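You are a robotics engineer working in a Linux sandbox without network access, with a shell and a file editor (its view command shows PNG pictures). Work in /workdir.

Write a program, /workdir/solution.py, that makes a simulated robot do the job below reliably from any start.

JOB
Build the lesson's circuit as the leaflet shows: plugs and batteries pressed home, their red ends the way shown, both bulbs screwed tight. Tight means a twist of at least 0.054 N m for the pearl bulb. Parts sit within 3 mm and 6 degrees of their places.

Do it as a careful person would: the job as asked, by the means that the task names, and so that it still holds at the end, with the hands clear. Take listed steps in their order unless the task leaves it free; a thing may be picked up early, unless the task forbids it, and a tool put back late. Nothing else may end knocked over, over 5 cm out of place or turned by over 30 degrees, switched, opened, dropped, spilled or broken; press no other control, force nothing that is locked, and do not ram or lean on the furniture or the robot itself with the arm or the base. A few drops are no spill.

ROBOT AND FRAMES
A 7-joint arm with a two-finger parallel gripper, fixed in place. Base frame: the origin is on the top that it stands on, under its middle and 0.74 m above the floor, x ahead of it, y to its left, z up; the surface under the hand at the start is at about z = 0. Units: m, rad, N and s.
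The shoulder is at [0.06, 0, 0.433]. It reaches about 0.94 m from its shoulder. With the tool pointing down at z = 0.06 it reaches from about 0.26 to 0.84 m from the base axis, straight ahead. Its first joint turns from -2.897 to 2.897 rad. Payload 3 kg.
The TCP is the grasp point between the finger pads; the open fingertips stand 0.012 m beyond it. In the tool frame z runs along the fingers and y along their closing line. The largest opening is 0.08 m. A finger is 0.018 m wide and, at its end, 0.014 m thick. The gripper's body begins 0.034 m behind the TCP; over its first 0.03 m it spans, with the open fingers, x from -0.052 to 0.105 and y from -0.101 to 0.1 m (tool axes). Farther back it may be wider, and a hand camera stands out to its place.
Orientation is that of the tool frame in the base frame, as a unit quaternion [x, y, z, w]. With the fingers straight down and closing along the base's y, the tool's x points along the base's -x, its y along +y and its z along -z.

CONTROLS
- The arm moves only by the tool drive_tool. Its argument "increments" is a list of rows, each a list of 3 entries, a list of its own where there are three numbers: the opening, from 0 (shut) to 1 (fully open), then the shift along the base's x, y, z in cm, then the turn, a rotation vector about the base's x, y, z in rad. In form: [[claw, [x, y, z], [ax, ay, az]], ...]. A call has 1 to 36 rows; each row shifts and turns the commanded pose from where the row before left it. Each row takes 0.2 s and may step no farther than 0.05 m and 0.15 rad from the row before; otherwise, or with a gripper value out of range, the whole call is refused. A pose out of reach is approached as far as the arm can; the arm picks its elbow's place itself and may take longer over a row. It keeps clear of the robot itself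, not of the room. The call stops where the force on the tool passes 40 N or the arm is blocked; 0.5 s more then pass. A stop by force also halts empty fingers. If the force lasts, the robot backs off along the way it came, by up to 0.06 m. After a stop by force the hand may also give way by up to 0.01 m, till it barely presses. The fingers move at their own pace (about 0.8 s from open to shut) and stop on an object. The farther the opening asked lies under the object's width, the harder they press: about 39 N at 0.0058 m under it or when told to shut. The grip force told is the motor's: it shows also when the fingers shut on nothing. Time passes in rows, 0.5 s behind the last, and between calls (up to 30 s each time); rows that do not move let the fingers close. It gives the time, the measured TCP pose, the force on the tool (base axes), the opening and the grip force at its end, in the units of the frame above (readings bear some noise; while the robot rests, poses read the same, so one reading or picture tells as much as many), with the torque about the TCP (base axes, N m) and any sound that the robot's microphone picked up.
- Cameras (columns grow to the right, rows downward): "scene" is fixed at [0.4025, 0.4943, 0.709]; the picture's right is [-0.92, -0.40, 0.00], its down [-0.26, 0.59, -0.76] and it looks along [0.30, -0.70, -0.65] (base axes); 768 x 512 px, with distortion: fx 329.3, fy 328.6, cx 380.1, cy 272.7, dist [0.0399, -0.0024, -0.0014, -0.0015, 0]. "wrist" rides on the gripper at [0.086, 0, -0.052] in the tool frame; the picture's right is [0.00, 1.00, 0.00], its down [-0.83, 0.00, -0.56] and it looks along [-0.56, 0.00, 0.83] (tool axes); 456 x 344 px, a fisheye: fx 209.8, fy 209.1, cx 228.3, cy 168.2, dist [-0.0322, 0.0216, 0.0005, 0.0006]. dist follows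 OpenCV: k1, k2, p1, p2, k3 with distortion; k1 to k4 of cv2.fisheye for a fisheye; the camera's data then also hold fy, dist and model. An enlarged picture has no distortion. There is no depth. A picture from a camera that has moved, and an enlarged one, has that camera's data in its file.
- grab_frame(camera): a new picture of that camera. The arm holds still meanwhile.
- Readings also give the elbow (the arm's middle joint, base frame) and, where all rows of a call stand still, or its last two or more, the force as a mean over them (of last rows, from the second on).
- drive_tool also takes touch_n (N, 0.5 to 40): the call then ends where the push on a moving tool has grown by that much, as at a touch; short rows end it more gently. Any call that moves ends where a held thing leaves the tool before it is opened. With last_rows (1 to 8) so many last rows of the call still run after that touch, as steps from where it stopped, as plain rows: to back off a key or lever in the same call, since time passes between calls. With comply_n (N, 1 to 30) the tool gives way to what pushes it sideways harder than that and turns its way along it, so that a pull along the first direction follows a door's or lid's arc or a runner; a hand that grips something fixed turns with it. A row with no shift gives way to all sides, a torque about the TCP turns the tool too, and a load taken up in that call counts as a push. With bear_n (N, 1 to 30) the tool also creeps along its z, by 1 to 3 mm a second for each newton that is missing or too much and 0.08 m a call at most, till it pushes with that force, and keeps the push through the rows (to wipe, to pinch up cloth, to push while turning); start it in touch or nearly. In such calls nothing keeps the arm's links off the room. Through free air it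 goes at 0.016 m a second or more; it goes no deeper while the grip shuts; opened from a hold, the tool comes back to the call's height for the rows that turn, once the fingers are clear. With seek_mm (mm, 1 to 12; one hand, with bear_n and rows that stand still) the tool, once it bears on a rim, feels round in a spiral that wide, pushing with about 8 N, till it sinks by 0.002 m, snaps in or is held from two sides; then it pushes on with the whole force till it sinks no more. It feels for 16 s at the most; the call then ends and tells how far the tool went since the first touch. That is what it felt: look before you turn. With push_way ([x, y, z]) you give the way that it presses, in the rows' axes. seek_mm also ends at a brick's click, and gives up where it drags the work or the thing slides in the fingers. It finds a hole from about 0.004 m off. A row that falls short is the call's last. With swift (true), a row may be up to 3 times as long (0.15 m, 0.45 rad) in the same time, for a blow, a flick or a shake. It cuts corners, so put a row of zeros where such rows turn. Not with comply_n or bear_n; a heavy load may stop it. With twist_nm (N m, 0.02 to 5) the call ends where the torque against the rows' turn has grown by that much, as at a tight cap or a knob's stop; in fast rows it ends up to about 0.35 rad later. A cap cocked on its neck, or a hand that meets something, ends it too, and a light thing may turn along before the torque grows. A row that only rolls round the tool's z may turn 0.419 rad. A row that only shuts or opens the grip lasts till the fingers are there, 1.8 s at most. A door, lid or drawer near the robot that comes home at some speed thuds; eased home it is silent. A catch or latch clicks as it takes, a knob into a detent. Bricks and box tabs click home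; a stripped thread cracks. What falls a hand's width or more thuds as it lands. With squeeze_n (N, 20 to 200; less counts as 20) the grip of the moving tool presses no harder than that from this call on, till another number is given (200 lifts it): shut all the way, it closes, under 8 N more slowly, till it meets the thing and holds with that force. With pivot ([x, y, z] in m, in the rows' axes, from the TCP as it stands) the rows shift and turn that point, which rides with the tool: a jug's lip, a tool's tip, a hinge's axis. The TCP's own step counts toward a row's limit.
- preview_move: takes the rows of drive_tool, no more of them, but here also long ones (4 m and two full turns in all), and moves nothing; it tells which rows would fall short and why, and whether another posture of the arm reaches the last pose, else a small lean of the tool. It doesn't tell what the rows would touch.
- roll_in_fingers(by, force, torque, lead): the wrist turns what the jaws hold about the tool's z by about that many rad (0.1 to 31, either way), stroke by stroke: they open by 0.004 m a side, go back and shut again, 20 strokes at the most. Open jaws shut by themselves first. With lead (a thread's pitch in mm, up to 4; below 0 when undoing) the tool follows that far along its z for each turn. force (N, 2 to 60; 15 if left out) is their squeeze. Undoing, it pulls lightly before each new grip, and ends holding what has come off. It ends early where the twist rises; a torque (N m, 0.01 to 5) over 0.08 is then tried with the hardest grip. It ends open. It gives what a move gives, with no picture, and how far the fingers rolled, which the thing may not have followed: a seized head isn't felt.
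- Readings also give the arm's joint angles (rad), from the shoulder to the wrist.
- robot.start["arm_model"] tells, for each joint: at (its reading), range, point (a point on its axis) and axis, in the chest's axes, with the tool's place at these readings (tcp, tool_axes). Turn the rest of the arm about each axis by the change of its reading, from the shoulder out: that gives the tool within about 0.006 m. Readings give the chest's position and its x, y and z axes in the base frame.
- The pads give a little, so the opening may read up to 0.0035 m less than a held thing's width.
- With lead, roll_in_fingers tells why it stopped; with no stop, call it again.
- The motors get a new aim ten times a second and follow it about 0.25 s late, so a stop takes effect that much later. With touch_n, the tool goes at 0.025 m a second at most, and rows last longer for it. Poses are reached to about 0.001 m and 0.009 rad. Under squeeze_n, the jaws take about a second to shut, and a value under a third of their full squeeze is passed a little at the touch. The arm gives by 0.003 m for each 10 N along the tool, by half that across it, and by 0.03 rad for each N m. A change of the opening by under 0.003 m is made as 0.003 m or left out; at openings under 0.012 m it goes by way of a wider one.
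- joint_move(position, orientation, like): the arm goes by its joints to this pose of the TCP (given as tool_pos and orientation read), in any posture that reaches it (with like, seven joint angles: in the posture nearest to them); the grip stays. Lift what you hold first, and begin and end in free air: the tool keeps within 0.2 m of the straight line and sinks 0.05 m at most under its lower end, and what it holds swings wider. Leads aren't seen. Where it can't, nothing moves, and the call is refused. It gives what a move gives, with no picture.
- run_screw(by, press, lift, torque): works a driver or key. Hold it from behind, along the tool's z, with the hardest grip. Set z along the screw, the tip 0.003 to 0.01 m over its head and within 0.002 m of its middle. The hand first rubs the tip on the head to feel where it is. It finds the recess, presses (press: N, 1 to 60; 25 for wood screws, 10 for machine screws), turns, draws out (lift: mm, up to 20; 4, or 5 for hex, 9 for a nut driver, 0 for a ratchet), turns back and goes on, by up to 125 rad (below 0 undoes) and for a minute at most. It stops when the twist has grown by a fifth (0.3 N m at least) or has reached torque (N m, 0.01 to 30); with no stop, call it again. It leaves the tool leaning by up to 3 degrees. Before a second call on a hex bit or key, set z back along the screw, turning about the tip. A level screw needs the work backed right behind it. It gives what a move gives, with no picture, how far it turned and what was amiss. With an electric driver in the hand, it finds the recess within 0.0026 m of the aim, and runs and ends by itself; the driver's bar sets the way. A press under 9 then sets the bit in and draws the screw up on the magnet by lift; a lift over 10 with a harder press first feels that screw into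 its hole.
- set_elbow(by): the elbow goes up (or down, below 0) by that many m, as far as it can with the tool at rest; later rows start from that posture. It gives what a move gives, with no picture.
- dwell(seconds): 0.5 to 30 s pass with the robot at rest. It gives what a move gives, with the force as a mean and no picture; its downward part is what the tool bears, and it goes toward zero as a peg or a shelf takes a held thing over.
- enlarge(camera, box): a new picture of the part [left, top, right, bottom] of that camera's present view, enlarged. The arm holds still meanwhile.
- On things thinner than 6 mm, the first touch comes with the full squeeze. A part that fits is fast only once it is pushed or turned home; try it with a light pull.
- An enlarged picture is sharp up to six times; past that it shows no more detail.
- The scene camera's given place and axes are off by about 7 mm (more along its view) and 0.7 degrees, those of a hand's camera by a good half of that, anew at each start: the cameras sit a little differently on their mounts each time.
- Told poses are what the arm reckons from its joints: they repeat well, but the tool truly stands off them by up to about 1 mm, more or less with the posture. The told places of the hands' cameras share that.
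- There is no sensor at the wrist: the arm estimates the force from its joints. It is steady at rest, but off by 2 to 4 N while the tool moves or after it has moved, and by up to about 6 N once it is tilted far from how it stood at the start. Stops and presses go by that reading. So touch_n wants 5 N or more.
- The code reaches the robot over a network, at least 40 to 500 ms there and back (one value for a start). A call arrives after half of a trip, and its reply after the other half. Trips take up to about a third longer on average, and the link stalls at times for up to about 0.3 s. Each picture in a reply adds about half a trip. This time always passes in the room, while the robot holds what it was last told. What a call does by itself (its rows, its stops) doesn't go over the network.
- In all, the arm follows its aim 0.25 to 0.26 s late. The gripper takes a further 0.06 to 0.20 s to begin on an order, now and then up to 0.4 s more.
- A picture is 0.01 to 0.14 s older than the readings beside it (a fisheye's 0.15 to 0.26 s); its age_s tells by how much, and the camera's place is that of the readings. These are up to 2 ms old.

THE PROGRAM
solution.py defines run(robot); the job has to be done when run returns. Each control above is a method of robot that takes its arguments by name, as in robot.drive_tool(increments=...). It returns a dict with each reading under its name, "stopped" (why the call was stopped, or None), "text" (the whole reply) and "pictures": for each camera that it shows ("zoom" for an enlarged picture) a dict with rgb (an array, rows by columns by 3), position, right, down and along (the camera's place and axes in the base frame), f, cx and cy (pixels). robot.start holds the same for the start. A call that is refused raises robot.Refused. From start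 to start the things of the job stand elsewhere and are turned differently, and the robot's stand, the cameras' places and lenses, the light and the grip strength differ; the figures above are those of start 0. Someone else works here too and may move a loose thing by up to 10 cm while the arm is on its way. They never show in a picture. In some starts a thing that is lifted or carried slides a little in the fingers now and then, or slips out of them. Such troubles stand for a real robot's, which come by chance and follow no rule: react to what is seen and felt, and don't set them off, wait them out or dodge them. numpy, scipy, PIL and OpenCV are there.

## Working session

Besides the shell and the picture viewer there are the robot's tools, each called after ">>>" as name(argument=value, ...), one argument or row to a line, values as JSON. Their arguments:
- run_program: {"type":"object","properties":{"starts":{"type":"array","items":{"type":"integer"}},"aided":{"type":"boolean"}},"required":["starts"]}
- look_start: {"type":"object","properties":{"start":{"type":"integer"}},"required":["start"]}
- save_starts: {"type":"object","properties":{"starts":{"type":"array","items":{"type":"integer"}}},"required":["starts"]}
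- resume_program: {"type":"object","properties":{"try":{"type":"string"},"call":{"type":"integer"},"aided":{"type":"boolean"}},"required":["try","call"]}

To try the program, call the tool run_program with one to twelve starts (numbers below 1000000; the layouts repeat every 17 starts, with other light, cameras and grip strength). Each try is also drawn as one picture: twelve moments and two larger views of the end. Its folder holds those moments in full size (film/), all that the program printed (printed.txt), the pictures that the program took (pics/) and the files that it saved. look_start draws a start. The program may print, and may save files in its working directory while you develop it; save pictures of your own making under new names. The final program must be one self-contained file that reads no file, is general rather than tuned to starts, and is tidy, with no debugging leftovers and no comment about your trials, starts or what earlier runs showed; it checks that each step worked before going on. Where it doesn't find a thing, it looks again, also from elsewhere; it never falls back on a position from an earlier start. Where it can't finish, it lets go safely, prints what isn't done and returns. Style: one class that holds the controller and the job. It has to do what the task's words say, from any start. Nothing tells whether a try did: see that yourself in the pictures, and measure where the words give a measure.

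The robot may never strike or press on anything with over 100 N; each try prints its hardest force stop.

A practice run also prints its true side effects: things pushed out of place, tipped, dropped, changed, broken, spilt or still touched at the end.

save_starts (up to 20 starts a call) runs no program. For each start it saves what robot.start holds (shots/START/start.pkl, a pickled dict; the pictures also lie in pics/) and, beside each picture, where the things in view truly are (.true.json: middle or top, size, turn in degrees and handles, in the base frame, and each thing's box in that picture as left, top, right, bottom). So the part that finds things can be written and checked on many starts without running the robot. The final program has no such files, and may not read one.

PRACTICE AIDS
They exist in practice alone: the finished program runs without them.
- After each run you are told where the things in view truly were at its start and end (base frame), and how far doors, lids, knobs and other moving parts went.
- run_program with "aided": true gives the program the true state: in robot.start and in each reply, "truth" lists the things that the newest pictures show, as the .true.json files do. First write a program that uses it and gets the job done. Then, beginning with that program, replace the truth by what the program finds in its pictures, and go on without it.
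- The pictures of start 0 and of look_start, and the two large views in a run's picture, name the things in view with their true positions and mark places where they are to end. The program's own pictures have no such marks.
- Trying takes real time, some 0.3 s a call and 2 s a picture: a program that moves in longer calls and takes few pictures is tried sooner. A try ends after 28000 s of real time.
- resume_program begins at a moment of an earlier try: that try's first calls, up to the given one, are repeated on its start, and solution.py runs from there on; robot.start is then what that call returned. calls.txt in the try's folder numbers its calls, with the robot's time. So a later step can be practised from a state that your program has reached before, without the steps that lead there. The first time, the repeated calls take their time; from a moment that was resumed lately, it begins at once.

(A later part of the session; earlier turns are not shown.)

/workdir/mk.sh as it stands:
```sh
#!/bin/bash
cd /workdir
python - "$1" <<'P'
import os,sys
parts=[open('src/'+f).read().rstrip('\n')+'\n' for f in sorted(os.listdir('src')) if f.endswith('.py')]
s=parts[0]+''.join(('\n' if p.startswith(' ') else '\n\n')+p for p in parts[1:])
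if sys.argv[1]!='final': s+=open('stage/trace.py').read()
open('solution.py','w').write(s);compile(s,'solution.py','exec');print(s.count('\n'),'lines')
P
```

```bash
cd /workdir; sed -n 1491,1971p solution.py
```

```text
            path = postures_along(shifts) if clear(shifts[1:], hand, 2 * MM) else None
            for slide in () if path is None else slides:
                level = [3 * MM * Z + slide * share for share in (0.3, 0.65, 1)]
                if load and not clear(shifts[1:] + slide, load, 2 * MM):
                    continue
                if slide.any() and not (clear([*level, *shifts + slide], hand, MM)
                                        and clear([level[-1], shifts[0] + slide], load, 0)):
                    continue
                cost += max(strain(path).max() - strain(lowest), 0) + np.linalg.norm(slant - Z) + 2 * slide.any()
                up = [level[0] * Z, level[-1]] if slide.any() else []
                return SimpleNamespace(cost=cost, joints=path[-1], down=shifts[[-1, 1]], up=[*up, *shifts[[1, -1]] + slide])
        return SimpleNamespace(cost=np.inf)

    def cheapest_chain(self, part, spots, families):
        """The best chain of grips from the first spot to a final one: its cost and its links, or None.

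        Every grip at every spot starts with a hopeful cost. Those on the best chain are then checked, first for the hand
        and then for the arm, until the best chain holds only checked ones.
        """
        room = self.room(part)
        tools = np.concatenate([family.tools for family in families])
        widths = np.concatenate([np.full(len(family.tools), family.width) for family in families])
        for spot in spots:
            tilt = np.arccos(np.clip(-spot.poses[:, 2, :3] @ tools[:, :3, 2].T, -1, 1)) / DEG
            spot.costs = np.where(tilt < 62, (tilt / (22 if spot.role == 'home' else 44)) ** 2, np.inf) + USUAL_STRAIN
            spot.costs += np.concatenate([family.costs for family in families]) / 2
            spot.costs += self.misgivings(spot.poses[:, None] @ tools)
            spot.screened, spot.ways = False, {}
        if spots[0].role == 'hand':
            spots[0].costs = np.where(np.arange(len(tools)) == 0, 0, np.inf)[None]
            spots[0].screened, spots[0].ways = True, {(0, 0): None}
        final = np.array([spot.final for spot in spots])
        put = np.array([spot.costs.min(0) + spot.cost for spot in spots])
        take = np.array([spot.costs[:spot.resting].min(0) for spot in spots])
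        while True:
            rest = np.where(final, 0, np.inf)
            for _ in range(4):
                onward = (put + rest[:, None]).min(0)
                rest = np.where(final, 0, (take + onward).min(1))
            if not np.isfinite(rest[0]):
                return None
            chain, here = [], 0
            while not final[here]:
                grip = np.argmin(take[here] + onward)
                there = np.argmin(put[:, grip] + rest)
                chain += [(here, spots[here].costs[:spots[here].resting, grip].argmin(), grip),
                          (there, spots[there].costs[:, grip].argmin(), grip)]
                here = there
            doubtful = [(spots[n].screened, n, k, grip) for n, k, grip in chain if (k, grip) not in spots[n].ways]
            if not doubtful:
                return rest[0], [SimpleNamespace(spot=spots[n], pose=spots[n].poses[k], tool=spots[n].poses[k] @ tools[grip],
                                                 width=widths[grip], way=spots[n].ways[k, grip]) for n, k, grip in chain]
            screened, n, k, grip = min(doubtful, key=lambda entry: entry[0])
            spot = spots[n]
            if screened:
                load = placed(inverse(tools[grip]), part.kind.boxes)
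                spot.ways[k, grip] = self.way_up(spot.poses[k] @ tools[grip], widths[grip], room, load, spot.role == 'start')
                spot.costs[k, grip] += max(spot.ways[k, grip].cost - USUAL_STRAIN, 0)
            else:
                for width in set(widths):
                    rows, columns = np.nonzero(np.isfinite(spot.costs) & (widths == width))
                    if len(rows):
                        spot.costs[rows, columns] += self.tightness(spot.poses[rows] @ tools[columns], width + 2 * PLAY, room,
                                                                    self.boldness * (spot.role == 'start'))
                spot.screened = True
            put[n], take[n] = spot.costs.min(0) + spot.cost, spot.costs[:spot.resting].min(0)

    def start_spot(self, part, role):
        poses = np.array([part.pose @ turned for turned in part.kind.alike])
        return SimpleNamespace(role=role, poses=poses, resting=len(poses), cost=np.inf, final=False)

    def plan(self, part, place):
        """How to take the part, from where it lies or from the fingers, to its place; with no place, to a free spot."""
        if part is self.held:
            grip = SimpleNamespace(width=self.gap, tools=inverse(self.in_hand)[None], costs=np.zeros(1))
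            return self.cheapest_chain(part, [self.start_spot(part, 'hand')] + self.spots(part, place), [grip] + part.kind.grips)
        return self.cheapest_chain(part, [self.start_spot(part, 'start')] + self.spots(part, place), part.kind.grips)

    def blockers(self, part, place):
        """The loose parts round the place, or with none round the part, nearest first, if it could be moved without them."""
        def distance(other):
            return np.linalg.norm((other.pose - (self.panel.pose @ place.pose if place else part.pose))[:3, 3])

        known = self.parts
        near = [other for other in known if other is not part and not other.place and distance(other) < 0.15]
        self.parts = [other for other in known if all(other is not neighbour for neighbour in near)]
        helps = near and self.plan(part, place)
        self.parts = known
        return sorted(near, key=distance) if helps else []

    def plan_fastening(self, part):
        """The best way to bring the hand onto a part that stands at its place; where that is stiff, its kind's last resort."""
        room, options = self.room(part), []
        turns = part.kind.alike[:18:2] if part.kind is BULB else [np.eye(4)]
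        sinking = pose((part.kind.home - part.pose[2, 3]) * Z)
        for family in part.kind.fastenings[-1 if part.place.stiff else 0:]:
            tools = part.pose @ np.array([turned @ tool for turned in turns for tool in family.tools])
            costs = self.tightness(sinking @ tools, family.width + 2 * PLAY, room, self.boldness)
            costs += np.tile(family.costs, len(turns)) + self.misgivings(tools)
            for k in np.nonzero(np.isfinite(costs))[0]:
                way = self.way_up(tools[k], family.width, room)
                options.append(SimpleNamespace(cost=costs[k] + way.cost, tool=tools[k], width=family.width, way=way,
                                               last_resort=family is part.kind.fastenings[-1]))
        if not any(np.isfinite(option.cost) for option in options):
            self.embolden()
            self.lose(part, part.pose[:3, 3], 'is out of reach')
        return min(options, key=lambda option: option.cost)

    def embolden(self):
        """Lets the hand come a little closer to things and to the trunk, till the next part is home."""
        self.boldness = min(self.boldness + MM, BOLDEST)

    def plan_push(self, frame, length, pushed, riders=()):
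        """A way for the shut fingers to push a thing, and what rides on it, along the frame's x from its origin; or None."""
        before, after = self.room(), self.room(pushed, *riders)
        tools, push = frame @ PUSHES.tools, length * frame[:3, 0]
        costs = self.tightness(tools, 0, before)
        for share in np.linspace(0.2, 1, 5):
            free = np.isfinite(costs)
            if free.any():
                costs[free] = np.maximum(costs[free], self.tightness(pose(share * push) @ tools[free], 0, after))
        costs += PUSHES.costs + self.misgivings(tools)
        for k in np.argsort(costs)[:min(np.isfinite(costs).sum(), 6)]:
            down, up = self.way_up(tools[k], -2 * PLAY, before), self.way_up(moved(tools[k], push), 0, after)
            if np.isfinite(down.cost + up.cost):
                return SimpleNamespace(cost=costs[k], tool=tools[k], push=push, way=down, way_out=up, pushed=pushed)
        return None

    def plan_shove(self, part):
        """A push that slides a part along the ground to where it can be gripped, or None."""
        room, start, moves = self.room(part), part.pose, []
        level = ground(start[:3, 3], self.boards)
        corners = np.vstack([solid.points for solid in part.kind.shape.solids]) @ start[:3, :3].T
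        for heading in np.arange(0, 360, 5) * DEG:
            frame = flat(*start[:2, 3], level, heading)
            slid = [moved(start, length * frame[:3, 0] + 3 * MM * Z) for length in np.linspace(0.01, SHOVE, 6)]
            if box_gaps(slid, part.kind.boxes, room).min() > -MM and ground(slid[-1][:3, 3], self.boards) == level:
                moves.append(self.plan_push(frame @ pose((corners @ frame[:3, 0]).min() * X), SHOVE, part))
        for move in sorted(filter(None, moves), key=lambda move: move.cost):
            part.pose = moved(start, move.push)
            helps = self.plan(part, None)
            part.pose = start
            if helps:
                return move
        return None

    def plan_slide(self, board, handles, worth, least):
        """The push at one of a board's handles that does the most for the worth of its pose; None if none adds the least."""
        riders, options = self.riders(board), []
        room, enough = self.room(board, *riders), worth(board.pose) + least
        for handle, length in itertools.product(handles, np.arange(0.01, 0.05, 0.004)):
            end = board.pose @ handle @ flat(length, 0, 0, SWERVE * length * inverse(handle)[1, 3]) @ inverse(handle)
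            if (np.linalg.norm(end[:2, 3] - board.origin[:2, 3]) < STRAY and worth(end) > enough
                    and box_gaps([moved(end, 6 * MM * Z)], board.kind.boxes[:1], room).min() > 2 * MM):
                options.append((worth(end) - 0.1 * length, board.pose @ handle, length + 4 * MM))
        options.sort(key=lambda option: -option[0])
        moves = (self.plan_push(frame, length, board, riders) for _, frame, length in options)
        return min(itertools.islice(filter(None, moves), 8), key=lambda move: round(move.cost), default=None)

    def plan_elbow_room(self):
        """A push on a battery holder that slides the panel back, if an open place is too close to the trunk; or None."""
        def worth(T):
            return min(ELBOW_ROOM, *(np.hypot(*((T @ place.pose)[:3, 3] - SHOULDER)[:2]) for place in self.open_places()))

        return self.plan_slide(self.panel, POSTS, worth, 6 * MM)

    def plan_widening(self, part):
        """A push that slides a board away from a part that lies close beside it, or None."""
        for board in self.boards[::-1]:
            def worth(T, slab=board.kind.boxes[:1]):
                return box_gaps([part.pose], part.kind.boxes, stacked(placed(T, slab)), 0.04).min()

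            beside = worth(board.pose) < 0.02 and not ground(part.pose[:3, 3], [board])
            move = beside and self.plan_slide(board, board.kind.handles, worth, 0.016)
            if move:
                return move
        return None

    # ------------------------------------------------------------ handling parts

    def lower(self, height):
        """Down to the height unless the hand meets something first; how far above it the hand then is."""
        self.shift((height - self.tool[2, 3]) * Z, step=0.003, touch_n=7)
        return self.tool[2, 3] - height

    def reach(self, part, link):
        """Brings the open fingers to just above a part; the tool's pose at the part."""
        self.attempts.append(link.tool)
        self.withdraw()
        self.set_opening(FULL_OPENING)
        self.travel(link.way.joints)
        own = inverse(part.pose) @ link.tool
        self.confirm(part)
        tool = part.pose @ own
        self.claw = (link.width + 2 * PLAY) / FULL_OPENING
        self.way_out = [moved(tool, shift) for shift in link.way.down[::-1]]
        self.settle([moved(tool, shift) for shift in (*link.way.down, 0.018 * Z)])
        return tool

    def grasp(self, part, link):
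        """Closes the fingers on a part; the tool's pose at the part."""
        tool = self.reach(part, link)
        if self.lower(tool[2, 3]) > 2 * MM:
            self.lose(part, part.pose[:3, 3], 'did not let the fingers past')
        self.set_opening(0, squeeze_n=part.kind.squeeze)
        if not min(link.width - 4 * MM, 0.014) < self.gap < link.width + 3 * MM:
            self.set_opening(link.width + 2 * PLAY)
            self.lose(part, part.pose[:3, 3], 'was not caught')
        return tool

    def pick(self, part, link):
        tool = self.grasp(part, link)
        self.held, self.in_hand, self.fumbles = part, inverse(self.tool) @ part.pose, 0
        self.in_hand[1, 3] = (inverse(tool) @ part.pose)[1, 3]
        self.way_out = [moved(tool, shift) for shift in link.way.up]
        self.withdraw()
        self.sight_held()

    def release(self):
        """Lets go of the part where it is now."""
        self.held.pose, self.held = self.tool @ self.in_hand, None
        self.set_opening(self.gap + 2 * PLAY)

    def lay_down(self, height):
        """Lowers the held part onto what is under it and lets go."""
        part = self.held
        self.lower(height)
        self.release()
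        self.follow(part, part.pose[:3, 3])

    def shove(self, move, force):
        """Makes a planned push with the shut fingers, with no more than about that force; how far they went."""
        self.attempts.append(move.tool)
        self.withdraw()
        self.set_opening(0)
        self.descend(move.tool, move.way)
        if self.lower(move.tool[2, 3]) < 2 * MM:
            ahead, idle = unit(move.push), self.force
            for _ in range(round(move.push @ ahead / STRIDE)):
                if not self.shift(STRIDE * ahead) or (idle - self.force) @ ahead > force:
                    break
            self.shift(-3 * MM * ahead)
            self.way_out = [moved(self.aim, shift) for shift in move.way_out.up]
        return self.tool[:3, 3] - move.tool[:3, 3]

    def put(self, link, place):
        """Carries the held part to the planned spot and sets it down there."""
        part, spot = self.held, link.spot
        self.attempts.append(link.tool)
        self.descend(link.tool, link.way)
        if spot.role == 'patch':
            return self.lay_down(link.tool[2, 3] - 2 * MM)
        own = inverse(spot.board.pose) @ link.pose
        self.heard = ''
        tool = self.insert(spot, own)
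        if spot.role == 'home':
            self.push_home(tool[2, 3])
        self.way_out[0] = moved(self.aim, LIFT * Z)
        self.release()
        left_at, part.pose = part.pose[:3, 3], spot.board.pose @ own
        if spot.role != 'rack':
            part.place, part.done = place, part.kind is not BULB and 'snap' in self.heard
            part.pose = moved(self.panel.pose @ place.pose, (0 if part.done else max(left_at[2] - part.kind.home, 0)) * Z)
        self.withdraw()
        if np.hypot(*(left_at - part.pose[:3, 3])[:2]) > 2 * MM:
            self.refind(spot.board)

    def insert(self, spot, own):
        """Lines the held part up with its holes by sight, and lowers it in or feels for them; the tool's pose at the spot.

        Feeling may drag a light rack along, so it is left out on one that has already strayed.
        """
        part, board = self.held, spot.board
        may_feel = board is self.panel or np.linalg.norm((board.pose - board.origin)[:2, 3]) < 0.012
        for _ in range(2):
            self.sight_held()
            tool = self.sight_board(board, (board.pose @ own)[:3, 3]) @ own @ inverse(self.in_hand)
            if not np.isfinite(self.tightness(tool[None], self.gap + 2 * PLAY, self.room(), 1.5 * MM)[0]):
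                raise Setback(f'the {part.kind.name} has shifted in the fingers')
            self.way_out[0] = moved(tool, LIFT * Z)
            self.settle([moved(tool, (spot.rim + 4 * MM) * Z)])
            entered = tool[2, 3] + (spot.rim - 8 * MM if spot.role == 'home' else 0)
            if self.lower(entered) > 3.2 * MM and may_feel:
                self.drive([self.aim] * 2, bear_n=8, seek_mm=5, push_way=[0, 0, -1])
                self.aim = self.tool
            if self.tool[2, 3] < entered + 3.2 * MM:
                return tool
            self.drive([moved(self.aim, 8 * MM * Z), self.way_out[0]])
        raise Setback(f'the {part.kind.name} does not go into its holes')

    def push_home(self, height, hardest=29):
        """Pushes down step by step till the part has snapped in and bears firmly, then takes the load off.

        Under load the arm gives way sideways, which would cock the part and jam it; each step makes up for that.
        """
        line = self.tool[:3, 3]
        while self.force[2] < (FIRM if 'snap' in self.heard else hardest) and self.aim[2, 3] > height - 9 * MM:
            if not self.shift((line - self.tool[:3, 3]) * [1, 1, 0] - 2 * MM * Z):
                break
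        self.drive([moved(self.tool, 0.5 * MM * Z)])

    def press(self, part):
        """Pushes a part that stands at its place home: in a new grip or, as a last resort, with the fingertips on its top."""
        link = self.plan_fastening(part)
        tool = self.reach(part, link) if link.last_resort else self.grasp(part, link)
        height = tool[2, 3] - part.pose[2, 3] + part.kind.home
        self.heard = ''
        if link.last_resort:
            self.lower(tool[2, 3] + MM)
        self.push_home(height)
        part.done = 'snap' in self.heard or (link.last_resort and self.tool[2, 3] < height + MM)
        self.set_opening(link.width + 2 * PLAY)
        if not part.done:
            part.place.stiff = True
            self.lose(part, part.pose[:3, 3], 'did not snap in')
        part.pose = self.panel.pose @ part.place.pose
        self.withdraw()

    def screw(self, part):
        """Turns a bulb that stands in its socket till the twist stops it at once.

        The turning may work its lamp plug up a little, so that is pushed back before the twist is tried again.
        """
        self.grasp(part, self.plan_fastening(part))
        self.heard = ''
        for again in range(5):
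            if again:
                self.set_opening(0, squeeze_n=BULB.squeeze)
                self.push_home(self.tool[2, 3], 12)
            reply = self.call('roll_in_fingers', by=20, force=20, torque=TIGHT, lead=1.8)
            self.aim, self.claw = self.tool, self.gap / FULL_OPENING
            part.done = again > 0 and 'twist' in str(reply['stopped']) and abs(reply['fingers rolled']) < 0.3
            if part.done:
                break
        self.way_out = [pose(T[:3, 3], self.tool[:3, :3]) for T in self.way_out]
        if not part.done:
            self.lose(part, part.pose[:3, 3], 'did not get tight')
        part.pose = self.panel.pose @ part.place.pose
        self.withdraw()

    # ------------------------------------------------------------ the job

    def occupant(self, place):
        return next((part for part in self.parts if part.place is place), None)

    def open_places(self):
        return [place for place in self.places if not any(part.place is place and part.done for part in self.parts)]

    def loose(self, kind):
        return [part for part in self.parts if part.kind is kind and not part.place]

    def slide(self, move):
        """Makes a planned push on a board, and measures where that has left it."""
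        self.shove(move, 22)
        if self.refind(move.pushed) and move.pushed is self.panel:
            self.calibrate()

    def put_down(self, place):
        """Makes the next move with the held part, planned for how it is held; after two mishaps it is laid down."""
        self.fumbles += 1
        plan = (self.fumbles < 3 and self.plan(self.held, place)) or (self.fumbles < 5 and self.plan(self.held, None))
        if plan:
            self.put(plan[1][1], place)
        else:
            self.unload()

    def unload(self):
        """Lays the held part down on a free patch, however it hangs in the fingers."""
        for point, yaw in itertools.product(self.free_patches(self.tool[:3, 3]), np.arange(8) * np.pi / 4):
            tool = pose(point + 0.02 * Z, turn(Z, yaw) @ DOWNWARD)
            way = self.way_up(tool, self.gap, self.room())
            if np.isfinite(way.cost):
                self.descend(tool, way)
                return self.lay_down(point[2] + 0.01)
        raise Setback(f'there is nowhere to put the {self.held.kind.name}')

    def advance(self, places):
        """Does the next thing toward filling the open places of one step: the leftmost that can be done."""
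        if self.held:
            return self.put_down(next((place for place in places if place.kind is self.held.kind), None))
        self.look_again(places)
        move = not self.attempts and self.plan_elbow_room()
        if move:
            return self.slide(move)
        for part in filter(None, map(self.occupant, places)):
            return self.screw(part) if part.kind is BULB else self.press(part)
        for place in places:
            plans = [(plan, part) for part in self.loose(place.kind) for plan in [self.plan(part, place)] if plan]
            if plans:
                (_, chain), part = min(plans, key=lambda option: option[0][0] + 10 * (option[1].conviction < SURE))
                self.pick(part, chain[0])
                return self.put_down(place)
        self.make_way([(part, place) for place in places for part in self.loose(place.kind)])

    def make_way(self, stuck):
        """Frees a part or its place: takes a neighbour away, or pushes the part clear, or a board away from it.

        Failing that, it has a fresh look and lets the hand come closer to things.
        """
        for part, place in stuck:
            free = self.plan(part, None)
            for other in self.blockers(part, place if free else None):
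                plan = self.plan(other, None)
                if plan:
                    self.pick(other, plan[1][0])
                    return self.put(plan[1][1], None)
            move = not free and part.conviction > SURE and (self.plan_shove(part) or self.plan_widening(part))
            if move and move.pushed is part:
                return self.follow(part, part.pose[:3, 3] + self.shove(move, 8))
            if move:
                self.slide(move)
                return self.follow(part, part.pose[:3, 3])
        self.patience -= 2 if stuck else PATIENCE // 3
        for part, _ in stuck[:1]:
            self.clutter = []
            if part.conviction > SURE:
                self.embolden()
            self.lose(part, part.pose[:3, 3], 'has no clear way to its place')
        raise Setback('a part was not found')

    def check_circuit(self):
        """Looks the finished circuit over, closely where there is doubt; what is not at home is open again."""
        def at_home(part):
            return part and part.place and part.pose[2, 3] < part.kind.home + part.kind.proud

        middle = apply(self.panel.pose, PANEL_TOP * Z)
        views = [self.view_from(middle, 0.16, 0.27, 25)]
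        views.append(self.view_from(middle, 0.16, 0.27, 25, views))
        self.refind(self.panel, views)
        for place in self.places:
            if not at_home(self.sight_place(place, views)):
                point = (self.panel.pose @ place.pose)[:3, 3]
                if not at_home(self.sight_place(place, self.close_views(point))):
                    self.lose(self.occupant(place), point, 'is not at home')

    def assemble(self):
        """Works through the leaflet's steps in their order, and takes up again whatever goes wrong."""
        while self.clock < TIME_LIMIT:
            places = self.open_places()
            try:
                if not self.surveyed:
                    self.survey()
                elif places:
                    self.advance([place for place in places if place.step == places[0].step])
                else:
                    return self.check_circuit()
            except Setback as setback:
                self.patience -= 1
                if self.patience <= 0:
                    raise
                print(f'Trying again: {setback}.')
            if len(self.open_places()) < len(places):
                self.attempts, self.boldness = [], 0.0
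        raise Setback('the work makes no headway')

    def let_go(self):
        """Sets down what is in the fingers, at the worst right where the hand is, and takes the hand up."""
        with suppress(Setback):
            if self.held:
                self.unload()
        with suppress(Setback):
            if self.held:
                self.way_out = [self.tool]
                self.lower(0.01)
                self.release()
        with suppress(Setback):
            self.withdraw()

    def build(self):
        try:
            self.assemble()
        except Setback as setback:
            print(f'Giving up: {setback}.')
        finally:
            self.let_go()
        for place in self.open_places():
            print(f'Not done: the {place.kind.name} of step {place.step + 1}.')


def run(robot):
    CircuitBuilder(robot).build()
```

>>> run_program(
  starts=[51,54,58,60,62,63,64,65,66,70,74,78],
)

```text
start 51: the program ran to its end; ended at 1481 s after 750 calls; force stops 0; side effects: none; picture: runs/036_start51/film.png
truly, at the start (base frame, m): circuit panel middle [0.369, -0.079, 0.021], turned -136.0 degrees; push switch plug middle [0.561, 0.066, 0.029], turned -135.0 degrees; fuse plug middle [0.581, 0.177, 0.025], turned -135.0 degrees; link plug middle [0.472, 0.156, 0.025], turned -135.0 degrees; white lamp plug middle [0.216, -0.279, 0.03], turned -135.0 degrees; yellow lamp plug middle [0.127, -0.189, 0.03], turned -135.0 degrees; resistor plug middle [0.674, 0.21, 0.011], turned -176.0 degrees; diode plug middle [0.516, 0.112, 0.03], turned -135.0 degrees; link plug middle [0.608, 0.283, 0.011], turned -141.0 degrees; resistor plug middle [0.752, 0.145, 0.011], turned -66.0 degrees; buzzer plug middle [0.171,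 -0.233, 0.028], turned -135.0 degrees; link plug middle [0.671, 0.087, 0.025], turned -135.0 degrees; pearl bulb middle [0.006, -0.298, 0.007], turned -22.0 degrees; pearl bulb middle [0.067, -0.368, 0.007], turned -140.0 degrees; battery middle [0.151, -0.344, 0.029], turned -135.0 degrees; battery middle [0.228, -0.356, 0.029], turned -135.0 degrees
truly, at the end (base frame, m): circuit panel middle [0.369, -0.079, 0.021], turned -136.0 degrees; push switch plug middle [0.508, -0.068, 0.033], turned 44.0 degrees; fuse plug middle [0.352, -0.217, 0.029], turned 44.0 degrees; link plug middle [0.286, -0.119, 0.029], turned 44.0 degrees; white lamp plug middle [0.39, -0.1, 0.034], turned -136.0 degrees; yellow lamp plug middle [0.326, -0.161, 0.034], turned -136.0 degrees; resistor plug middle [0.373, 0.044, 0.029], turned 44.0 degrees; diode plug middle [0.349, -0.058, 0.034], turned -136.0 degrees; link plug middle [0.246, -0.077, 0.029], turned -136.0 degrees; resistor plug middle [0.413, 0.002, 0.029], turned 44.0 degrees; buzzer plug middle [0.309, -0.016, 0.032], turned -136.0 degrees; link plug middle [0.453, -0.039, 0.029], turned -136.0 degrees; pearl bulb middle [0.39, -0.1, 0.061], turned 152.0 degrees; pearl bulb middle [0.326, -0.161, 0.062], turned 7.0 degrees; battery middle [0.405, -0.166, 0.037], turned -136.0 degrees; battery middle [0.454, -0.119, 0.037], turned -136.0 degrees

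start 54: the program ran to its end; ended at 2286 s after 1074 calls; force stops 0; side effects: none; picture: runs/036_start54/film.png
truly, at the start (base frame, m): circuit panel middle [0.302, 0.199, 0.021], turned -96.0 degrees; push switch plug middle [0.335, 0.634, 0.011], turned -171.0 degrees; fuse plug middle [0.286, 0.536, 0.025], turned -90.0 degrees; link plug middle [0.196, 0.627, 0.011], turned -92.0 degrees; white lamp plug middle [0.323, -0.244, 0.011], turned -94.0 degrees; yellow lamp plug middle [0.223, -0.044, 0.03], turned -90.0 degrees; resistor plug middle [0.26, 0.611, 0.011], turned 170.0 degrees; diode plug middle [0.286, 0.444, 0.03], turned -90.0 degrees; link plug middle [0.184, 0.492, 0.024], turned 90.0 degrees; resistor plug middle [0.413, 0.444, 0.025], turned -90.0 degrees; buzzer plug middle [0.286, -0.044, 0.028], turned -90.0 degrees; link plug middle [0.545, 0.558, 0.011], turned 107.0 degrees; pearl bulb middle [0.468, -0.051, 0.007], turned 5.0 degrees; battery middle [0.35, -0.136, 0.029], turned -90.0 degrees; battery middle [0.413, -0.09, 0.029], turned -90.0 degrees; plug board middle [0.318, 0.49, 0.011], turned -90.0 degrees
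truly, at the end (base frame, m): circuit panel middle [0.302, 0.199, 0.021], turned -96.0 degrees; push switch plug middle [0.4, 0.297, 0.033], turned 84.0 degrees; fuse plug middle [0.376, 0.083, 0.029], turned 84.0 degrees; link plug middle [0.263, 0.115, 0.029], turned -96.0 degrees; white lamp plug middle [0.33, 0.196, 0.034], turned -96.0 degrees; yellow lamp plug middle [0.321, 0.109, 0.034], turned -96.0 degrees; resistor plug middle [0.225, 0.297, 0.029], turned -96.0 degrees; diode plug middle [0.273, 0.203, 0.034], turned -96.0 degrees; link plug middle [0.34, 0.284, 0.029], turned 84.0 degrees; resistor plug middle [0.282, 0.29, 0.029], turned -96.0 degrees; buzzer plug middle [0.215, 0.209, 0.032], turned -96.0 degrees; link plug middle [0.206, 0.121, 0.029], turned 84.0 degrees; pearl bulb middle [0.33, 0.196, 0.061], turned 128.0 degrees; pearl bulb middle [0.321, 0.109, 0.062], turned 158.0 degrees; battery middle [0.385, 0.156, 0.037], turned -96.0 degrees; battery middle [0.392, 0.224, 0.037], turned -96.0 degrees
Trying again: the link was not caught.
Trying again: the bulb has slid in the fingers.

start 58: the program ran to its end; ended at 1763 s after 933 calls; force stops 0; side effects: none; picture: runs/036_start58/film.png
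truly, at the start (base frame, m): circuit panel middle [0.31, 0.206, 0.021], turned -92.0 degrees; push switch plug middle [0.35, 0.442, 0.029], turned -89.0 degrees; fuse plug middle [0.49, 0.438, 0.011], turned -66.0 degrees; link plug middle [0.329, 0.622, 0.011], turned 2.0 degrees; white lamp plug middle [0.243, -0.285, 0.011], turned -22.0 degrees; yellow lamp plug middle [0.235, -0.025, 0.03], turned -102.0 degrees; resistor plug middle [0.206, 0.634, 0.011], turned -158.0 degrees; diode plug middle [0.286, 0.441, 0.03], turned -89.0 degrees; link plug middle [0.349, 0.534, 0.025], turned -89.0 degrees; resistor plug middle [0.413, 0.443, 0.025], turned -89.0 degrees; buzzer plug middle [0.296, -0.038, 0.028], turned -102.0 degrees; link plug middle [0.437, 0.627, 0.011], turned 177.0 degrees; pearl bulb middle [0.185, -0.217, 0.007], turned 131.0 degrees; pearl bulb middle [0.348, -0.226, 0.007], turned -125.0 degrees; battery middle [0.34, -0.142, 0.029], turned -102.0 degrees; battery middle [0.411, -0.11, 0.029], turned -102.0 degrees
truly, at the end (base frame, m): circuit panel middle [0.31, 0.206, 0.021], turned -92.0 degrees; push switch plug middle [0.4, 0.312, 0.033], turned -92.0 degrees; fuse plug middle [0.394, 0.096, 0.029], turned 88.0 degrees; link plug middle [0.279, 0.119, 0.029], turned 88.0 degrees; white lamp plug middle [0.339, 0.205, 0.034], turned 88.0 degrees; yellow lamp plug middle [0.337, 0.118, 0.034], turned -92.0 degrees; resistor plug middle [0.226, 0.297, 0.029], turned -92.0 degrees; diode plug middle [0.281, 0.207, 0.034], turned -92.0 degrees; link plug middle [0.342, 0.293, 0.029], turned -92.0 degrees; resistor plug middle [0.284, 0.295, 0.029], turned 88.0 degrees; buzzer plug middle [0.223, 0.208, 0.032], turned -92.0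 degrees; link plug middle [0.221, 0.12, 0.029], turned -92.0 degrees; pearl bulb middle [0.337, 0.118, 0.061], turned 99.0 degrees; pearl bulb middle [0.339, 0.205, 0.062], turned -149.0 degrees; battery middle [0.396, 0.17, 0.037], turned -91.0 degrees; battery middle [0.398, 0.238, 0.037], turned -91.0 degrees
Trying again: the link slipped out of the fingers.

start 60: the program ran to its end; ended at 2066 s after 1018 calls; force stops 0; side effects: none; picture: runs/036_start60/film.png
truly, at the start (base frame, m): circuit panel middle [0.294, 0.257, 0.021], turned -88.0 degrees; push switch plug middle [0.3, 0.494, 0.029], turned -90.0 degrees; fuse plug middle [0.332, 0.695, 0.011], turned 1.0 degrees; link plug middle [0.173, 0.494, 0.025], turned -90.0 degrees; white lamp plug middle [0.3, 0.006, 0.03], turned -90.0 degrees; yellow lamp plug middle [0.173, 0.006, 0.03], turned -90.0 degrees; resistor plug middle [0.247, 0.682, 0.011], turned -136.0 degrees; diode plug middle [0.236, 0.494, 0.03], turned -90.0 degrees; link plug middle [0.169, 0.694, 0.018], turned -1.0 degrees; resistor plug middle [0.363, 0.494, 0.025], turned -90.0 degrees; buzzer plug middle [0.149, -0.186, 0.011], turned -91.0 degrees; link plug middle [0.462, 0.589, 0.011], turned 130.0 degrees; pearl bulb middle [0.391, -0.168, 0.007], turned -92.0 degrees; pearl bulb middle [0.274, -0.162, 0.007], turned -79.0 degrees; battery middle [0.3, -0.086, 0.029], turned -90.0 degrees; battery middle [0.363, -0.04, 0.029], turned -90.0 degrees
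truly, at the end (base frame, m): circuit panel middle [0.294, 0.257, 0.021], turned -88.0 degrees; push switch plug middle [0.377, 0.369, 0.033], turned -88.0 degrees; fuse plug middle [0.385, 0.153, 0.029], turned 92.0 degrees; link plug middle [0.32, 0.347, 0.029], turned -88.0 degrees; white lamp plug middle [0.323, 0.259, 0.034], turned 92.0 degrees; yellow lamp plug middle [0.327, 0.17, 0.034], turned 92.0 degrees; resistor plug middle [0.204, 0.342, 0.029], turned 92.0 degrees; diode plug middle [0.265, 0.256, 0.034], turned -88.0 degrees; link plug middle [0.211, 0.166, 0.029], turned -88.0 degrees; resistor plug middle [0.262, 0.344, 0.029], turned 92.0 degrees; buzzer plug middle [0.207, 0.254, 0.032], turned -88.0 degrees; link plug middle [0.269, 0.168, 0.029], turned 92.0 degrees; pearl bulb middle [0.323, 0.259, 0.062], turned 162.0 degrees; pearl bulb middle [0.327, 0.171, 0.062], turned 45.0 degrees; battery middle [0.383, 0.227, 0.037], turned -88.0 degrees; battery middle [0.38, 0.295, 0.037], turned -88.0 degrees
Trying again: the buzzer was not caught.
Trying again: the buzzer slipped out of the fingers.

start 62: the program ran to its end; ended at 1534 s after 841 calls; force stops 0; side effects: none; picture: runs/036_start62/film.png
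truly, at the start (base frame, m): circuit panel middle [0.329, 0.195, 0.021], turned -90.0 degrees; push switch plug middle [0.342, 0.438, 0.029], turned -89.0 degrees; fuse plug middle [0.278, 0.53, 0.025], turned -89.0 degrees; link plug middle [0.258, 0.618, 0.011], turned 161.0 degrees; white lamp plug middle [0.361, -0.239, 0.011], turned -39.0 degrees; yellow lamp plug middle [0.223, -0.044, 0.03], turned -90.0 degrees; resistor plug middle [0.373, 0.624, 0.011], turned 126.0 degrees; diode plug middle [0.278, 0.438, 0.03], turned -89.0 degrees; link plug middle [0.456, 0.637, 0.011], turned -63.0 degrees; resistor plug middle [0.405, 0.439, 0.025], turned -89.0 degrees; buzzer plug middle [0.286, -0.044, 0.028], turned -90.0 degrees; link plug middle [0.405, 0.531, 0.025], turned -89.0 degrees; pearl bulb middle [0.19, -0.243, 0.007], turned 177.0 degrees; battery middle [0.35, -0.136, 0.029], turned -90.0 degrees; battery middle [0.413, -0.09, 0.029], turned -90.0 degrees; plug board middle [0.31, 0.484, 0.011], turned -89.0 degrees
truly, at the end (base frame, m): circuit panel middle [0.329, 0.195, 0.021], turned -90.0 degrees; push switch plug middle [0.416, 0.303, 0.033], turned -90.0 degrees; fuse plug middle [0.417, 0.087, 0.029], turned -90.0 degrees; link plug middle [0.301, 0.107, 0.029], turned -90.0 degrees; white lamp plug middle [0.358, 0.195, 0.034], turned -90.0 degrees; yellow lamp plug middle [0.359, 0.107, 0.034], turned -90.0 degrees; resistor plug middle [0.242, 0.283, 0.029], turned 90.0 degrees; diode plug middle [0.3, 0.195, 0.034], turned -90.0 degrees; link plug middle [0.243, 0.107, 0.029], turned -90.0 degrees; resistor plug middle [0.3, 0.283, 0.029], turned 90.0 degrees; buzzer plug middle [0.242, 0.195, 0.032], turned -90.0 degrees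; link plug middle [0.358, 0.283, 0.029], turned -90.0 degrees; pearl bulb middle [0.359, 0.107, 0.062], turned 90.0 degrees; pearl bulb middle [0.358, 0.195, 0.061], turned 166.0 degrees; battery middle [0.416, 0.229, 0.037], turned -90.0 degrees; battery middle [0.417, 0.161, 0.037], turned -89.0 degrees

start 63: the program ran to its end; ended at 1907 s after 1041 calls; force stops 0; side effects: none; picture: runs/036_start63/film.png
truly, at the start (base frame, m): circuit panel middle [0.288, 0.249, 0.021], turned -86.0 degrees; push switch plug middle [0.3, 0.494, 0.029], turned -90.0 degrees; fuse plug middle [0.307, 0.699, 0.011], turned -3.0 degrees; link plug middle [0.444, 0.49, 0.011], turned -100.0 degrees; white lamp plug middle [0.301, -0.013, 0.03], turned -94.0 degrees; yellow lamp plug middle [0.175, -0.004, 0.03], turned -94.0 degrees; resistor plug middle [0.144, 0.682, 0.011], turned -162.0 degrees; diode plug middle [0.215, 0.669, 0.011], turned 175.0 degrees; link plug middle [0.3, 0.586, 0.025], turned -90.0 degrees; resistor plug middle [0.363, 0.494, 0.025], turned -90.0 degrees; buzzer plug middle [0.158, -0.199, 0.011], turned 10.0 degrees; link plug middle [0.39, 0.673, 0.011], turned -32.0 degrees; pearl bulb middle [0.315, -0.174, 0.007], turned -6.0 degrees; pearl bulb middle [0.231, -0.1, 0.027], turned 176.0 degrees; battery middle [0.295, -0.104, 0.029], turned -94.0 degrees; battery middle [0.361, -0.063, 0.029], turned -94.0 degrees
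truly, at the end (base frame, m): circuit panel middle [0.288, 0.249, 0.021], turned -86.0 degrees; push switch plug middle [0.366, 0.363, 0.033], turned -86.0 degrees; fuse plug middle [0.383, 0.148, 0.029], turned -86.0 degrees; link plug middle [0.208, 0.154, 0.029], turned -86.0 degrees; white lamp plug middle [0.317, 0.251, 0.034], turned 94.0 degrees; yellow lamp plug middle [0.323, 0.163, 0.034], turned 94.0 degrees; resistor plug middle [0.194, 0.33, 0.029], turned -86.0 degrees; diode plug middle [0.259, 0.247, 0.034], turned -86.0 degrees; link plug middle [0.31, 0.339, 0.029], turned 94.0 degrees; resistor plug middle [0.252, 0.334, 0.029], turned 94.0 degrees; buzzer plug middle [0.201, 0.242, 0.032], turned -86.0 degrees; link plug middle [0.265, 0.158, 0.029], turned 94.0 degrees; pearl bulb middle [0.323, 0.163, 0.061], turned 114.0 degrees; pearl bulb middle [0.317, 0.251, 0.061], turned 89.0 degrees; battery middle [0.377, 0.221, 0.037], turned -86.0 degrees; battery middle [0.372, 0.289, 0.037], turned -86.0 degrees
Trying again: the resistor was not caught.

start 64: the program ran to its end; ended at 1660 s after 880 calls; force stops 1, the hardest at 40 N; side effects: none; picture: runs/036_start64/film.png
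truly, at the start (base frame, m): circuit panel middle [0.344, 0.21, 0.021], turned -89.0 degrees; push switch plug middle [0.35, 0.444, 0.029], turned -90.0 degrees; fuse plug middle [0.292, 0.62, 0.011], turned -178.0 degrees; link plug middle [0.223, 0.444, 0.025], turned -90.0 degrees; white lamp plug middle [0.303, -0.227, 0.011], turned -101.0 degrees; yellow lamp plug middle [0.223, -0.04, 0.03], turned -88.0 degrees; resistor plug middle [0.199, 0.628, 0.011], turned -22.0 degrees; diode plug middle [0.286, 0.444, 0.03], turned -90.0 degrees; link plug middle [0.459, 0.63, 0.011], turned -137.0 degrees; resistor plug middle [0.432, 0.429, 0.025], turned -165.0 degrees; buzzer plug middle [0.286, -0.037, 0.028], turned -88.0 degrees; link plug middle [0.413, 0.536, 0.025], turned -90.0 degrees; pearl bulb middle [0.193, -0.225, 0.007], turned -149.0 degrees; pearl bulb middle [0.365, -0.252, 0.007], turned -147.0 degrees; battery middle [0.353, -0.127, 0.029], turned -88.0 degrees; battery middle [0.415, -0.078, 0.029], turned -88.0 degrees
truly, at the end (base frame, m): circuit panel middle [0.345, 0.21, 0.021], turned -88.0 degrees; push switch plug middle [0.429, 0.32, 0.033], turned -88.0 degrees; fuse plug middle [0.434, 0.104, 0.029], turned -88.0 degrees; link plug middle [0.318, 0.121, 0.029], turned 92.0 degrees; white lamp plug middle [0.374, 0.211, 0.034], turned 92.0 degrees; yellow lamp plug middle [0.376, 0.123, 0.034], turned 92.0 degrees; resistor plug middle [0.255, 0.295, 0.029], turned 92.0 degrees; diode plug middle [0.316, 0.209, 0.034], turned -88.0 degrees; link plug middle [0.26, 0.12, 0.029], turned -88.0 degrees; resistor plug middle [0.313, 0.297, 0.029], turned -88.0 degrees; buzzer plug middle [0.258, 0.208, 0.032], turned -88.0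 degrees; link plug middle [0.371, 0.299, 0.029], turned -88.0 degrees; pearl bulb middle [0.376, 0.123, 0.061], turned 126.0 degrees; pearl bulb middle [0.374, 0.211, 0.062], turned 46.0 degrees; battery middle [0.433, 0.178, 0.037], turned -88.0 degrees; battery middle [0.431, 0.246, 0.037], turned -89.0 degrees
Trying again: the link did not snap in.

start 65: the program ran to its end; ended at 1580 s after 851 calls; force stops 0; side effects: none; picture: runs/036_start65/film.png
truly, at the start (base frame, m): circuit panel middle [0.364, -0.08, 0.021], turned -140.0 degrees; push switch plug middle [0.561, 0.066, 0.029], turned -135.0 degrees; fuse plug middle [0.619, 0.284, 0.011], turned -50.0 degrees; link plug middle [0.472, 0.156, 0.025], turned -135.0 degrees; white lamp plug middle [0.04, -0.393, 0.011], turned -52.0 degrees; yellow lamp plug middle [0.127, -0.189, 0.03], turned -135.0 degrees; resistor plug middle [0.537, 0.221, 0.025], turned -135.0 degrees; diode plug middle [0.516, 0.112, 0.03], turned -135.0 degrees; link plug middle [0.749, 0.145, 0.011], turned 125.0 degrees; resistor plug middle [0.606, 0.022, 0.025], turned -135.0 degrees; buzzer plug middle [0.171, -0.233, 0.028], turned -135.0 degrees; link plug middle [0.668, 0.204, 0.011], turned -171.0 degrees; pearl bulb middle [0.017, -0.331, 0.007], turned 100.0 degrees; battery middle [0.151, -0.344, 0.029], turned -135.0 degrees; battery middle [0.228, -0.356, 0.029], turned -135.0 degrees; circuit leaflet middle [0.532, -0.285, 0.133], turned -133.0 degrees
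truly, at the end (base frame, m): circuit panel middle [0.364, -0.08, 0.021], turned -140.0 degrees; push switch plug middle [0.502, -0.077, 0.033], turned -140.0 degrees; fuse plug middle [0.337, -0.216, 0.029], turned -140.0 degrees; link plug middle [0.45, -0.045, 0.029], turned 40.0 degrees; white lamp plug middle [0.382, -0.102, 0.034], turned -140.0 degrees; yellow lamp plug middle [0.315, -0.159, 0.034], turned -140.0 degrees; resistor plug middle [0.412, -0.001, 0.029], turned -140.0 degrees; diode plug middle [0.345, -0.058, 0.034], turned -140.0 degrees; link plug middle [0.278, -0.115, 0.029], turned 40.0 degrees; resistor plug middle [0.375, 0.043, 0.029], turned -140.0 degrees; buzzer plug middle [0.308, -0.013, 0.032], turned -140.0 degrees; link plug middle [0.24, -0.07, 0.029], turned -140.0 degrees; pearl bulb middle [0.315, -0.159, 0.062], turned 76.0 degrees; pearl bulb middle [0.382, -0.102, 0.061], turned 156.0 degrees; battery middle [0.394, -0.169, 0.037], turned -139.0 degrees; battery middle [0.446, -0.125, 0.037], turned -140.0 degrees

start 66: the program ran to its end; ended at 1572 s after 862 calls; force stops 0; side effects: none; picture: runs/036_start66/film.png
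truly, at the start (base frame, m): circuit panel middle [0.373, -0.073, 0.021], turned -135.0 degrees; push switch plug middle [0.561, 0.066, 0.029], turned -135.0 degrees; fuse plug middle [0.581, 0.177, 0.025], turned -135.0 degrees; link plug middle [0.472, 0.156, 0.025], turned -135.0 degrees; white lamp plug middle [0.216, -0.279, 0.03], turned -135.0 degrees; yellow lamp plug middle [0.127, -0.189, 0.03], turned -135.0 degrees; resistor plug middle [0.652, 0.239, 0.011], turned 85.0 degrees; diode plug middle [0.516, 0.112, 0.03], turned -135.0 degrees; link plug middle [0.626, 0.132, 0.025], turned -135.0 degrees; resistor plug middle [0.72, 0.161, 0.011], turned 134.0 degrees; buzzer plug middle [0.127, -0.457, 0.011], turned 166.0 degrees; link plug middle [0.689, -0.014, 0.011], turned -162.0 degrees; pearl bulb middle [0.082, -0.365, 0.007], turned 39.0 degrees; battery middle [0.151, -0.344, 0.029], turned -135.0 degrees; battery middle [0.228, -0.356, 0.029], turned -135.0 degrees; circuit leaflet middle [0.537, -0.286, 0.133], turned -134.0 degrees
truly, at the end (base frame, m): circuit panel middle [0.373, -0.073, 0.021], turned -135.0 degrees; push switch plug middle [0.511, -0.059, 0.033], turned -135.0 degrees; fuse plug middle [0.357, -0.211, 0.029], turned -135.0 degrees; link plug middle [0.29, -0.114, 0.029], turned -135.0 degrees; white lamp plug middle [0.393, -0.093, 0.034], turned 45.0 degrees; yellow lamp plug middle [0.331, -0.155, 0.034], turned -135.0 degrees; resistor plug middle [0.374, 0.051, 0.029], turned 45.0 degrees; diode plug middle [0.352, -0.052, 0.034], turned -135.0 degrees; link plug middle [0.456, -0.032, 0.029], turned 45.0 degrees; resistor plug middle [0.415, 0.01, 0.029], turned 45.0 degrees; buzzer plug middle [0.312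, -0.011, 0.032], turned -135.0 degrees; link plug middle [0.249, -0.073, 0.029], turned 45.0 degrees; pearl bulb middle [0.393, -0.093, 0.061], turned 56.0 degrees; pearl bulb middle [0.331, -0.155, 0.062], turned 76.0 degrees; battery middle [0.458, -0.111, 0.037], turned -135.0 degrees; battery middle [0.41, -0.159, 0.037], turned -135.0 degrees

start 70: the program ran to its end; ended at 2145 s after 932 calls; force stops 1, the hardest at 49 N; side effects: none; picture: runs/036_start70/film.png
truly, at the start (base frame, m): circuit panel middle [0.293, 0.258, 0.021], turned -91.0 degrees; push switch plug middle [0.3, 0.494, 0.029], turned -90.0 degrees; fuse plug middle [0.236, 0.586, 0.025], turned -90.0 degrees; link plug middle [0.193, 0.69, 0.011], turned -22.0 degrees; white lamp plug middle [0.148, -0.164, 0.011], turned 147.0 degrees; yellow lamp plug middle [0.173, 0.006, 0.03], turned -90.0 degrees; resistor plug middle [0.074, 0.577, 0.011], turned -55.0 degrees; diode plug middle [0.236, 0.494, 0.03], turned -90.0 degrees; link plug middle [0.294, 0.68, 0.011], turned -52.0 degrees; resistor plug middle [0.379, 0.68, 0.011], turned 24.0 degrees; buzzer plug middle [0.236, 0.006, 0.028], turned -90.0 degrees; link plug middle [0.363, 0.586, 0.025], turned -90.0 degrees; battery middle [0.3, -0.086, 0.029], turned -90.0 degrees; battery middle [0.363, -0.04, 0.029], turned -90.0 degrees; plug board middle [0.268, 0.54, 0.011], turned -90.0 degrees
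truly, at the end (base frame, m): circuit panel middle [0.293, 0.258, 0.021], turned -91.0 degrees; push switch plug middle [0.382, 0.365, 0.033], turned -91.0 degrees; fuse plug middle [0.378, 0.149, 0.029], turned -91.0 degrees; link plug middle [0.263, 0.171, 0.029], turned -91.0 degrees; white lamp plug middle [0.322, 0.258, 0.034], turned 89.0 degrees; yellow lamp plug middle [0.321, 0.17, 0.034], turned 89.0 degrees; resistor plug middle [0.266, 0.347, 0.029], turned 89.0 degrees; diode plug middle [0.264, 0.259, 0.034], turned -91.0 degrees; link plug middle [0.205, 0.172, 0.029], turned 89.0 degrees; resistor plug middle [0.208, 0.348, 0.029], turned 89.0 degrees; buzzer plug middle [0.206, 0.26, 0.032], turned -91.0 degrees; link plug middle [0.324, 0.346, 0.029], turned -91.0 degrees; pearl bulb middle [0.322, 0.258, 0.061], turned -173.0 degrees; pearl bulb middle [0.321, 0.17, 0.062], turned 111.0 degrees; battery middle [0.38, 0.223, 0.037], turned -91.0 degrees; battery middle [0.381, 0.291, 0.037], turned -91.0 degrees
Trying again: the resistor slipped out of the fingers.

start 74: the program ran to its end; ended at 1810 s after 1003 calls; force stops 1, the hardest at 40 N; side effects: none; picture: runs/036_start74/film.png
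truly, at the start (base frame, m): circuit panel middle [0.275, 0.298, 0.021], turned -87.0 degrees; push switch plug middle [0.35, 0.544, 0.029], turned -90.0 degrees; fuse plug middle [0.267, 0.732, 0.011], turned -95.0 degrees; link plug middle [0.223, 0.544, 0.025], turned -90.0 degrees; white lamp plug middle [0.34, 0.047, 0.03], turned -94.0 degrees; yellow lamp plug middle [0.214, 0.056, 0.03], turned -94.0 degrees; resistor plug middle [0.441, 0.691, 0.024], turned -6.0 degrees; diode plug middle [0.286, 0.544, 0.03], turned -90.0 degrees; link plug middle [0.358, 0.741, 0.011], turned 65.0 degrees; resistor plug middle [0.413, 0.544, 0.025], turned -90.0 degrees; buzzer plug middle [0.268, -0.128, 0.011], turned 84.0 degrees; link plug middle [0.183, 0.735, 0.011], turned 1.0 degrees; battery middle [0.334, -0.045, 0.029], turned -94.0 degrees; battery middle [0.4, -0.003, 0.029], turned -94.0 degrees; plug board middle [0.318, 0.59, 0.011], turned -90.0 degrees; circuit leaflet middle [0.574, 0.31, 0.133], turned -90.0 degrees
truly, at the end (base frame, m): circuit panel middle [0.274, 0.298, 0.021], turned -87.0 degrees; push switch plug middle [0.356, 0.41, 0.033], turned -87.0 degrees; fuse plug middle [0.367, 0.194, 0.029], turned -87.0 degrees; link plug middle [0.299, 0.388, 0.029], turned 93.0 degrees; white lamp plug middle [0.303, 0.3, 0.034], turned -87.0 degrees; yellow lamp plug middle [0.308, 0.212, 0.034], turned 93.0 degrees; resistor plug middle [0.183, 0.382, 0.029], turned 93.0 degrees; diode plug middle [0.245, 0.297, 0.034], turned -87.0 degrees; link plug middle [0.192, 0.206, 0.029], turned 93.0 degrees; resistor plug middle [0.241, 0.385, 0.029], turned -87.0 degrees; buzzer plug middle [0.188, 0.294, 0.032], turned -87.0 degrees; link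 plug middle [0.25, 0.209, 0.029], turned -87.0 degrees; pearl bulb middle [0.303, 0.3, 0.062], turned -35.0 degrees; pearl bulb middle [0.308, 0.212, 0.061], turned 95.0 degrees; battery middle [0.363, 0.268, 0.037], turned -87.0 degrees; battery middle [0.36, 0.336, 0.037], turned -87.0 degrees
Trying again: the resistor is not where it was.
Trying again: the bulb slipped out of the fingers.

start 78: the program ran to its end; ended at 2056 s after 1061 calls; force stops 0; side effects: none; picture: runs/036_start78/film.png
truly, at the start (base frame, m): circuit panel middle [0.264, 0.101, 0.021], turned -96.0 degrees; push switch plug middle [0.3, 0.344, 0.029], turned -90.0 degrees; fuse plug middle [0.229, 0.534, 0.011], turned -85.0 degrees; link plug middle [0.153, 0.533, 0.011], turned 3.0 degrees; white lamp plug middle [0.3, -0.144, 0.03], turned -90.0 degrees; yellow lamp plug middle [0.173, -0.144, 0.03], turned -90.0 degrees; resistor plug middle [0.173, 0.436, 0.025], turned -90.0 degrees; diode plug middle [0.236, 0.344, 0.03], turned -90.0 degrees; link plug middle [0.294, 0.53, 0.011], turned 178.0 degrees; resistor plug middle [0.363, 0.344, 0.025], turned -90.0 degrees; buzzer plug middle [0.236, -0.144, 0.028], turned -90.0 degrees; link plug middle [0.387, 0.533, 0.011], turned -21.0 degrees; battery middle [0.3, -0.236, 0.029], turned -90.0 degrees; battery middle [0.363, -0.19, 0.029], turned -90.0 degrees; circuit leaflet middle [0.524, 0.104, 0.133], turned -91.0 degrees; plug board middle [0.268, 0.39, 0.011], turned -90.0 degrees
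truly, at the end (base frame, m): circuit panel middle [0.291, 0.094, 0.021], turned -92.0 degrees; push switch plug middle [0.382, 0.199, 0.033], turned -92.0 degrees; fuse plug middle [0.375, -0.017, 0.029], turned -92.0 degrees; link plug middle [0.201, 0.009, 0.029], turned -92.0 degrees; white lamp plug middle [0.32, 0.093, 0.034], turned -92.0 degrees; yellow lamp plug middle [0.317, 0.005, 0.034], turned -92.0 degrees; resistor plug middle [0.265, 0.183, 0.029], turned 88.0 degrees; diode plug middle [0.262, 0.095, 0.034], turned -92.0 degrees; link plug middle [0.259, 0.007, 0.029], turned -92.0 degrees; resistor plug middle [0.207, 0.185, 0.029], turned 88.0 degrees; buzzer plug middle [0.204, 0.097, 0.032], turned -92.0 degrees; link plug middle [0.323, 0.181, 0.029], turned 88.0 degrees; pearl bulb middle [0.32, 0.093, 0.061], turned 42.0 degrees; pearl bulb middle [0.317, 0.005, 0.062], turned 90.0 degrees; battery middle [0.38, 0.125, 0.037], turned -92.0 degrees; battery middle [0.377, 0.057, 0.037], turned -92.0 degrees
Trying again: the fuse slipped out of the fingers.
```

```bash
cd /workdir; ls runs/036_start51 runs/036_start51/film; for s in 51 54 58 60 62 63 64 65 66 70 74 78; do echo "== $s"; cat runs/036_start$s/printed.txt; grep -c roll_in runs/036_start$s/calls.txt; done; grep roll_in runs/036_start51/calls.txt | cut -c1-300; cp solution.py /tmp/sol_before.py; ./mk.sh final; cmp solution.py /tmp/sol_before.py && echo same
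```

```text
runs/036_start51:
calls.txt
film
film.png
pics
printed.txt
solution.py

runs/036_start51/film:
00_0s.png
01_35s.png
02_86s.png
03_134s.png
04_236s.png
05_332s.png
06_506s.png
07_696s.png
08_857s.png
09_1001s.png
10_1280s.png
11_1481s.png
== 51
4
== 54
Trying again: the link was not caught.
Trying again: the bulb has slid in the fingers.
4
== 58
Trying again: the link slipped out of the fingers.
4
== 60
Trying again: the buzzer was not caught.
Trying again: the buzzer slipped out of the fingers.
4
== 62
4
== 63
Trying again: the resistor was not caught.
4
== 64
Trying again: the link did not snap in.
4
== 65
4
== 66
4
== 70
Trying again: the resistor slipped out of the fingers.
4
== 74
Trying again: the resistor is not where it was.
Trying again: the bulb slipped out of the fingers.
4
== 78
Trying again: the fuse slipped out of the fingers.
4
617 1149.3 s roll_in_fingers
623 1167.7 s roll_in_fingers
683 1370.2 s roll_in_fingers
689 1387.0 s roll_in_fingers
1971 lines
same
```

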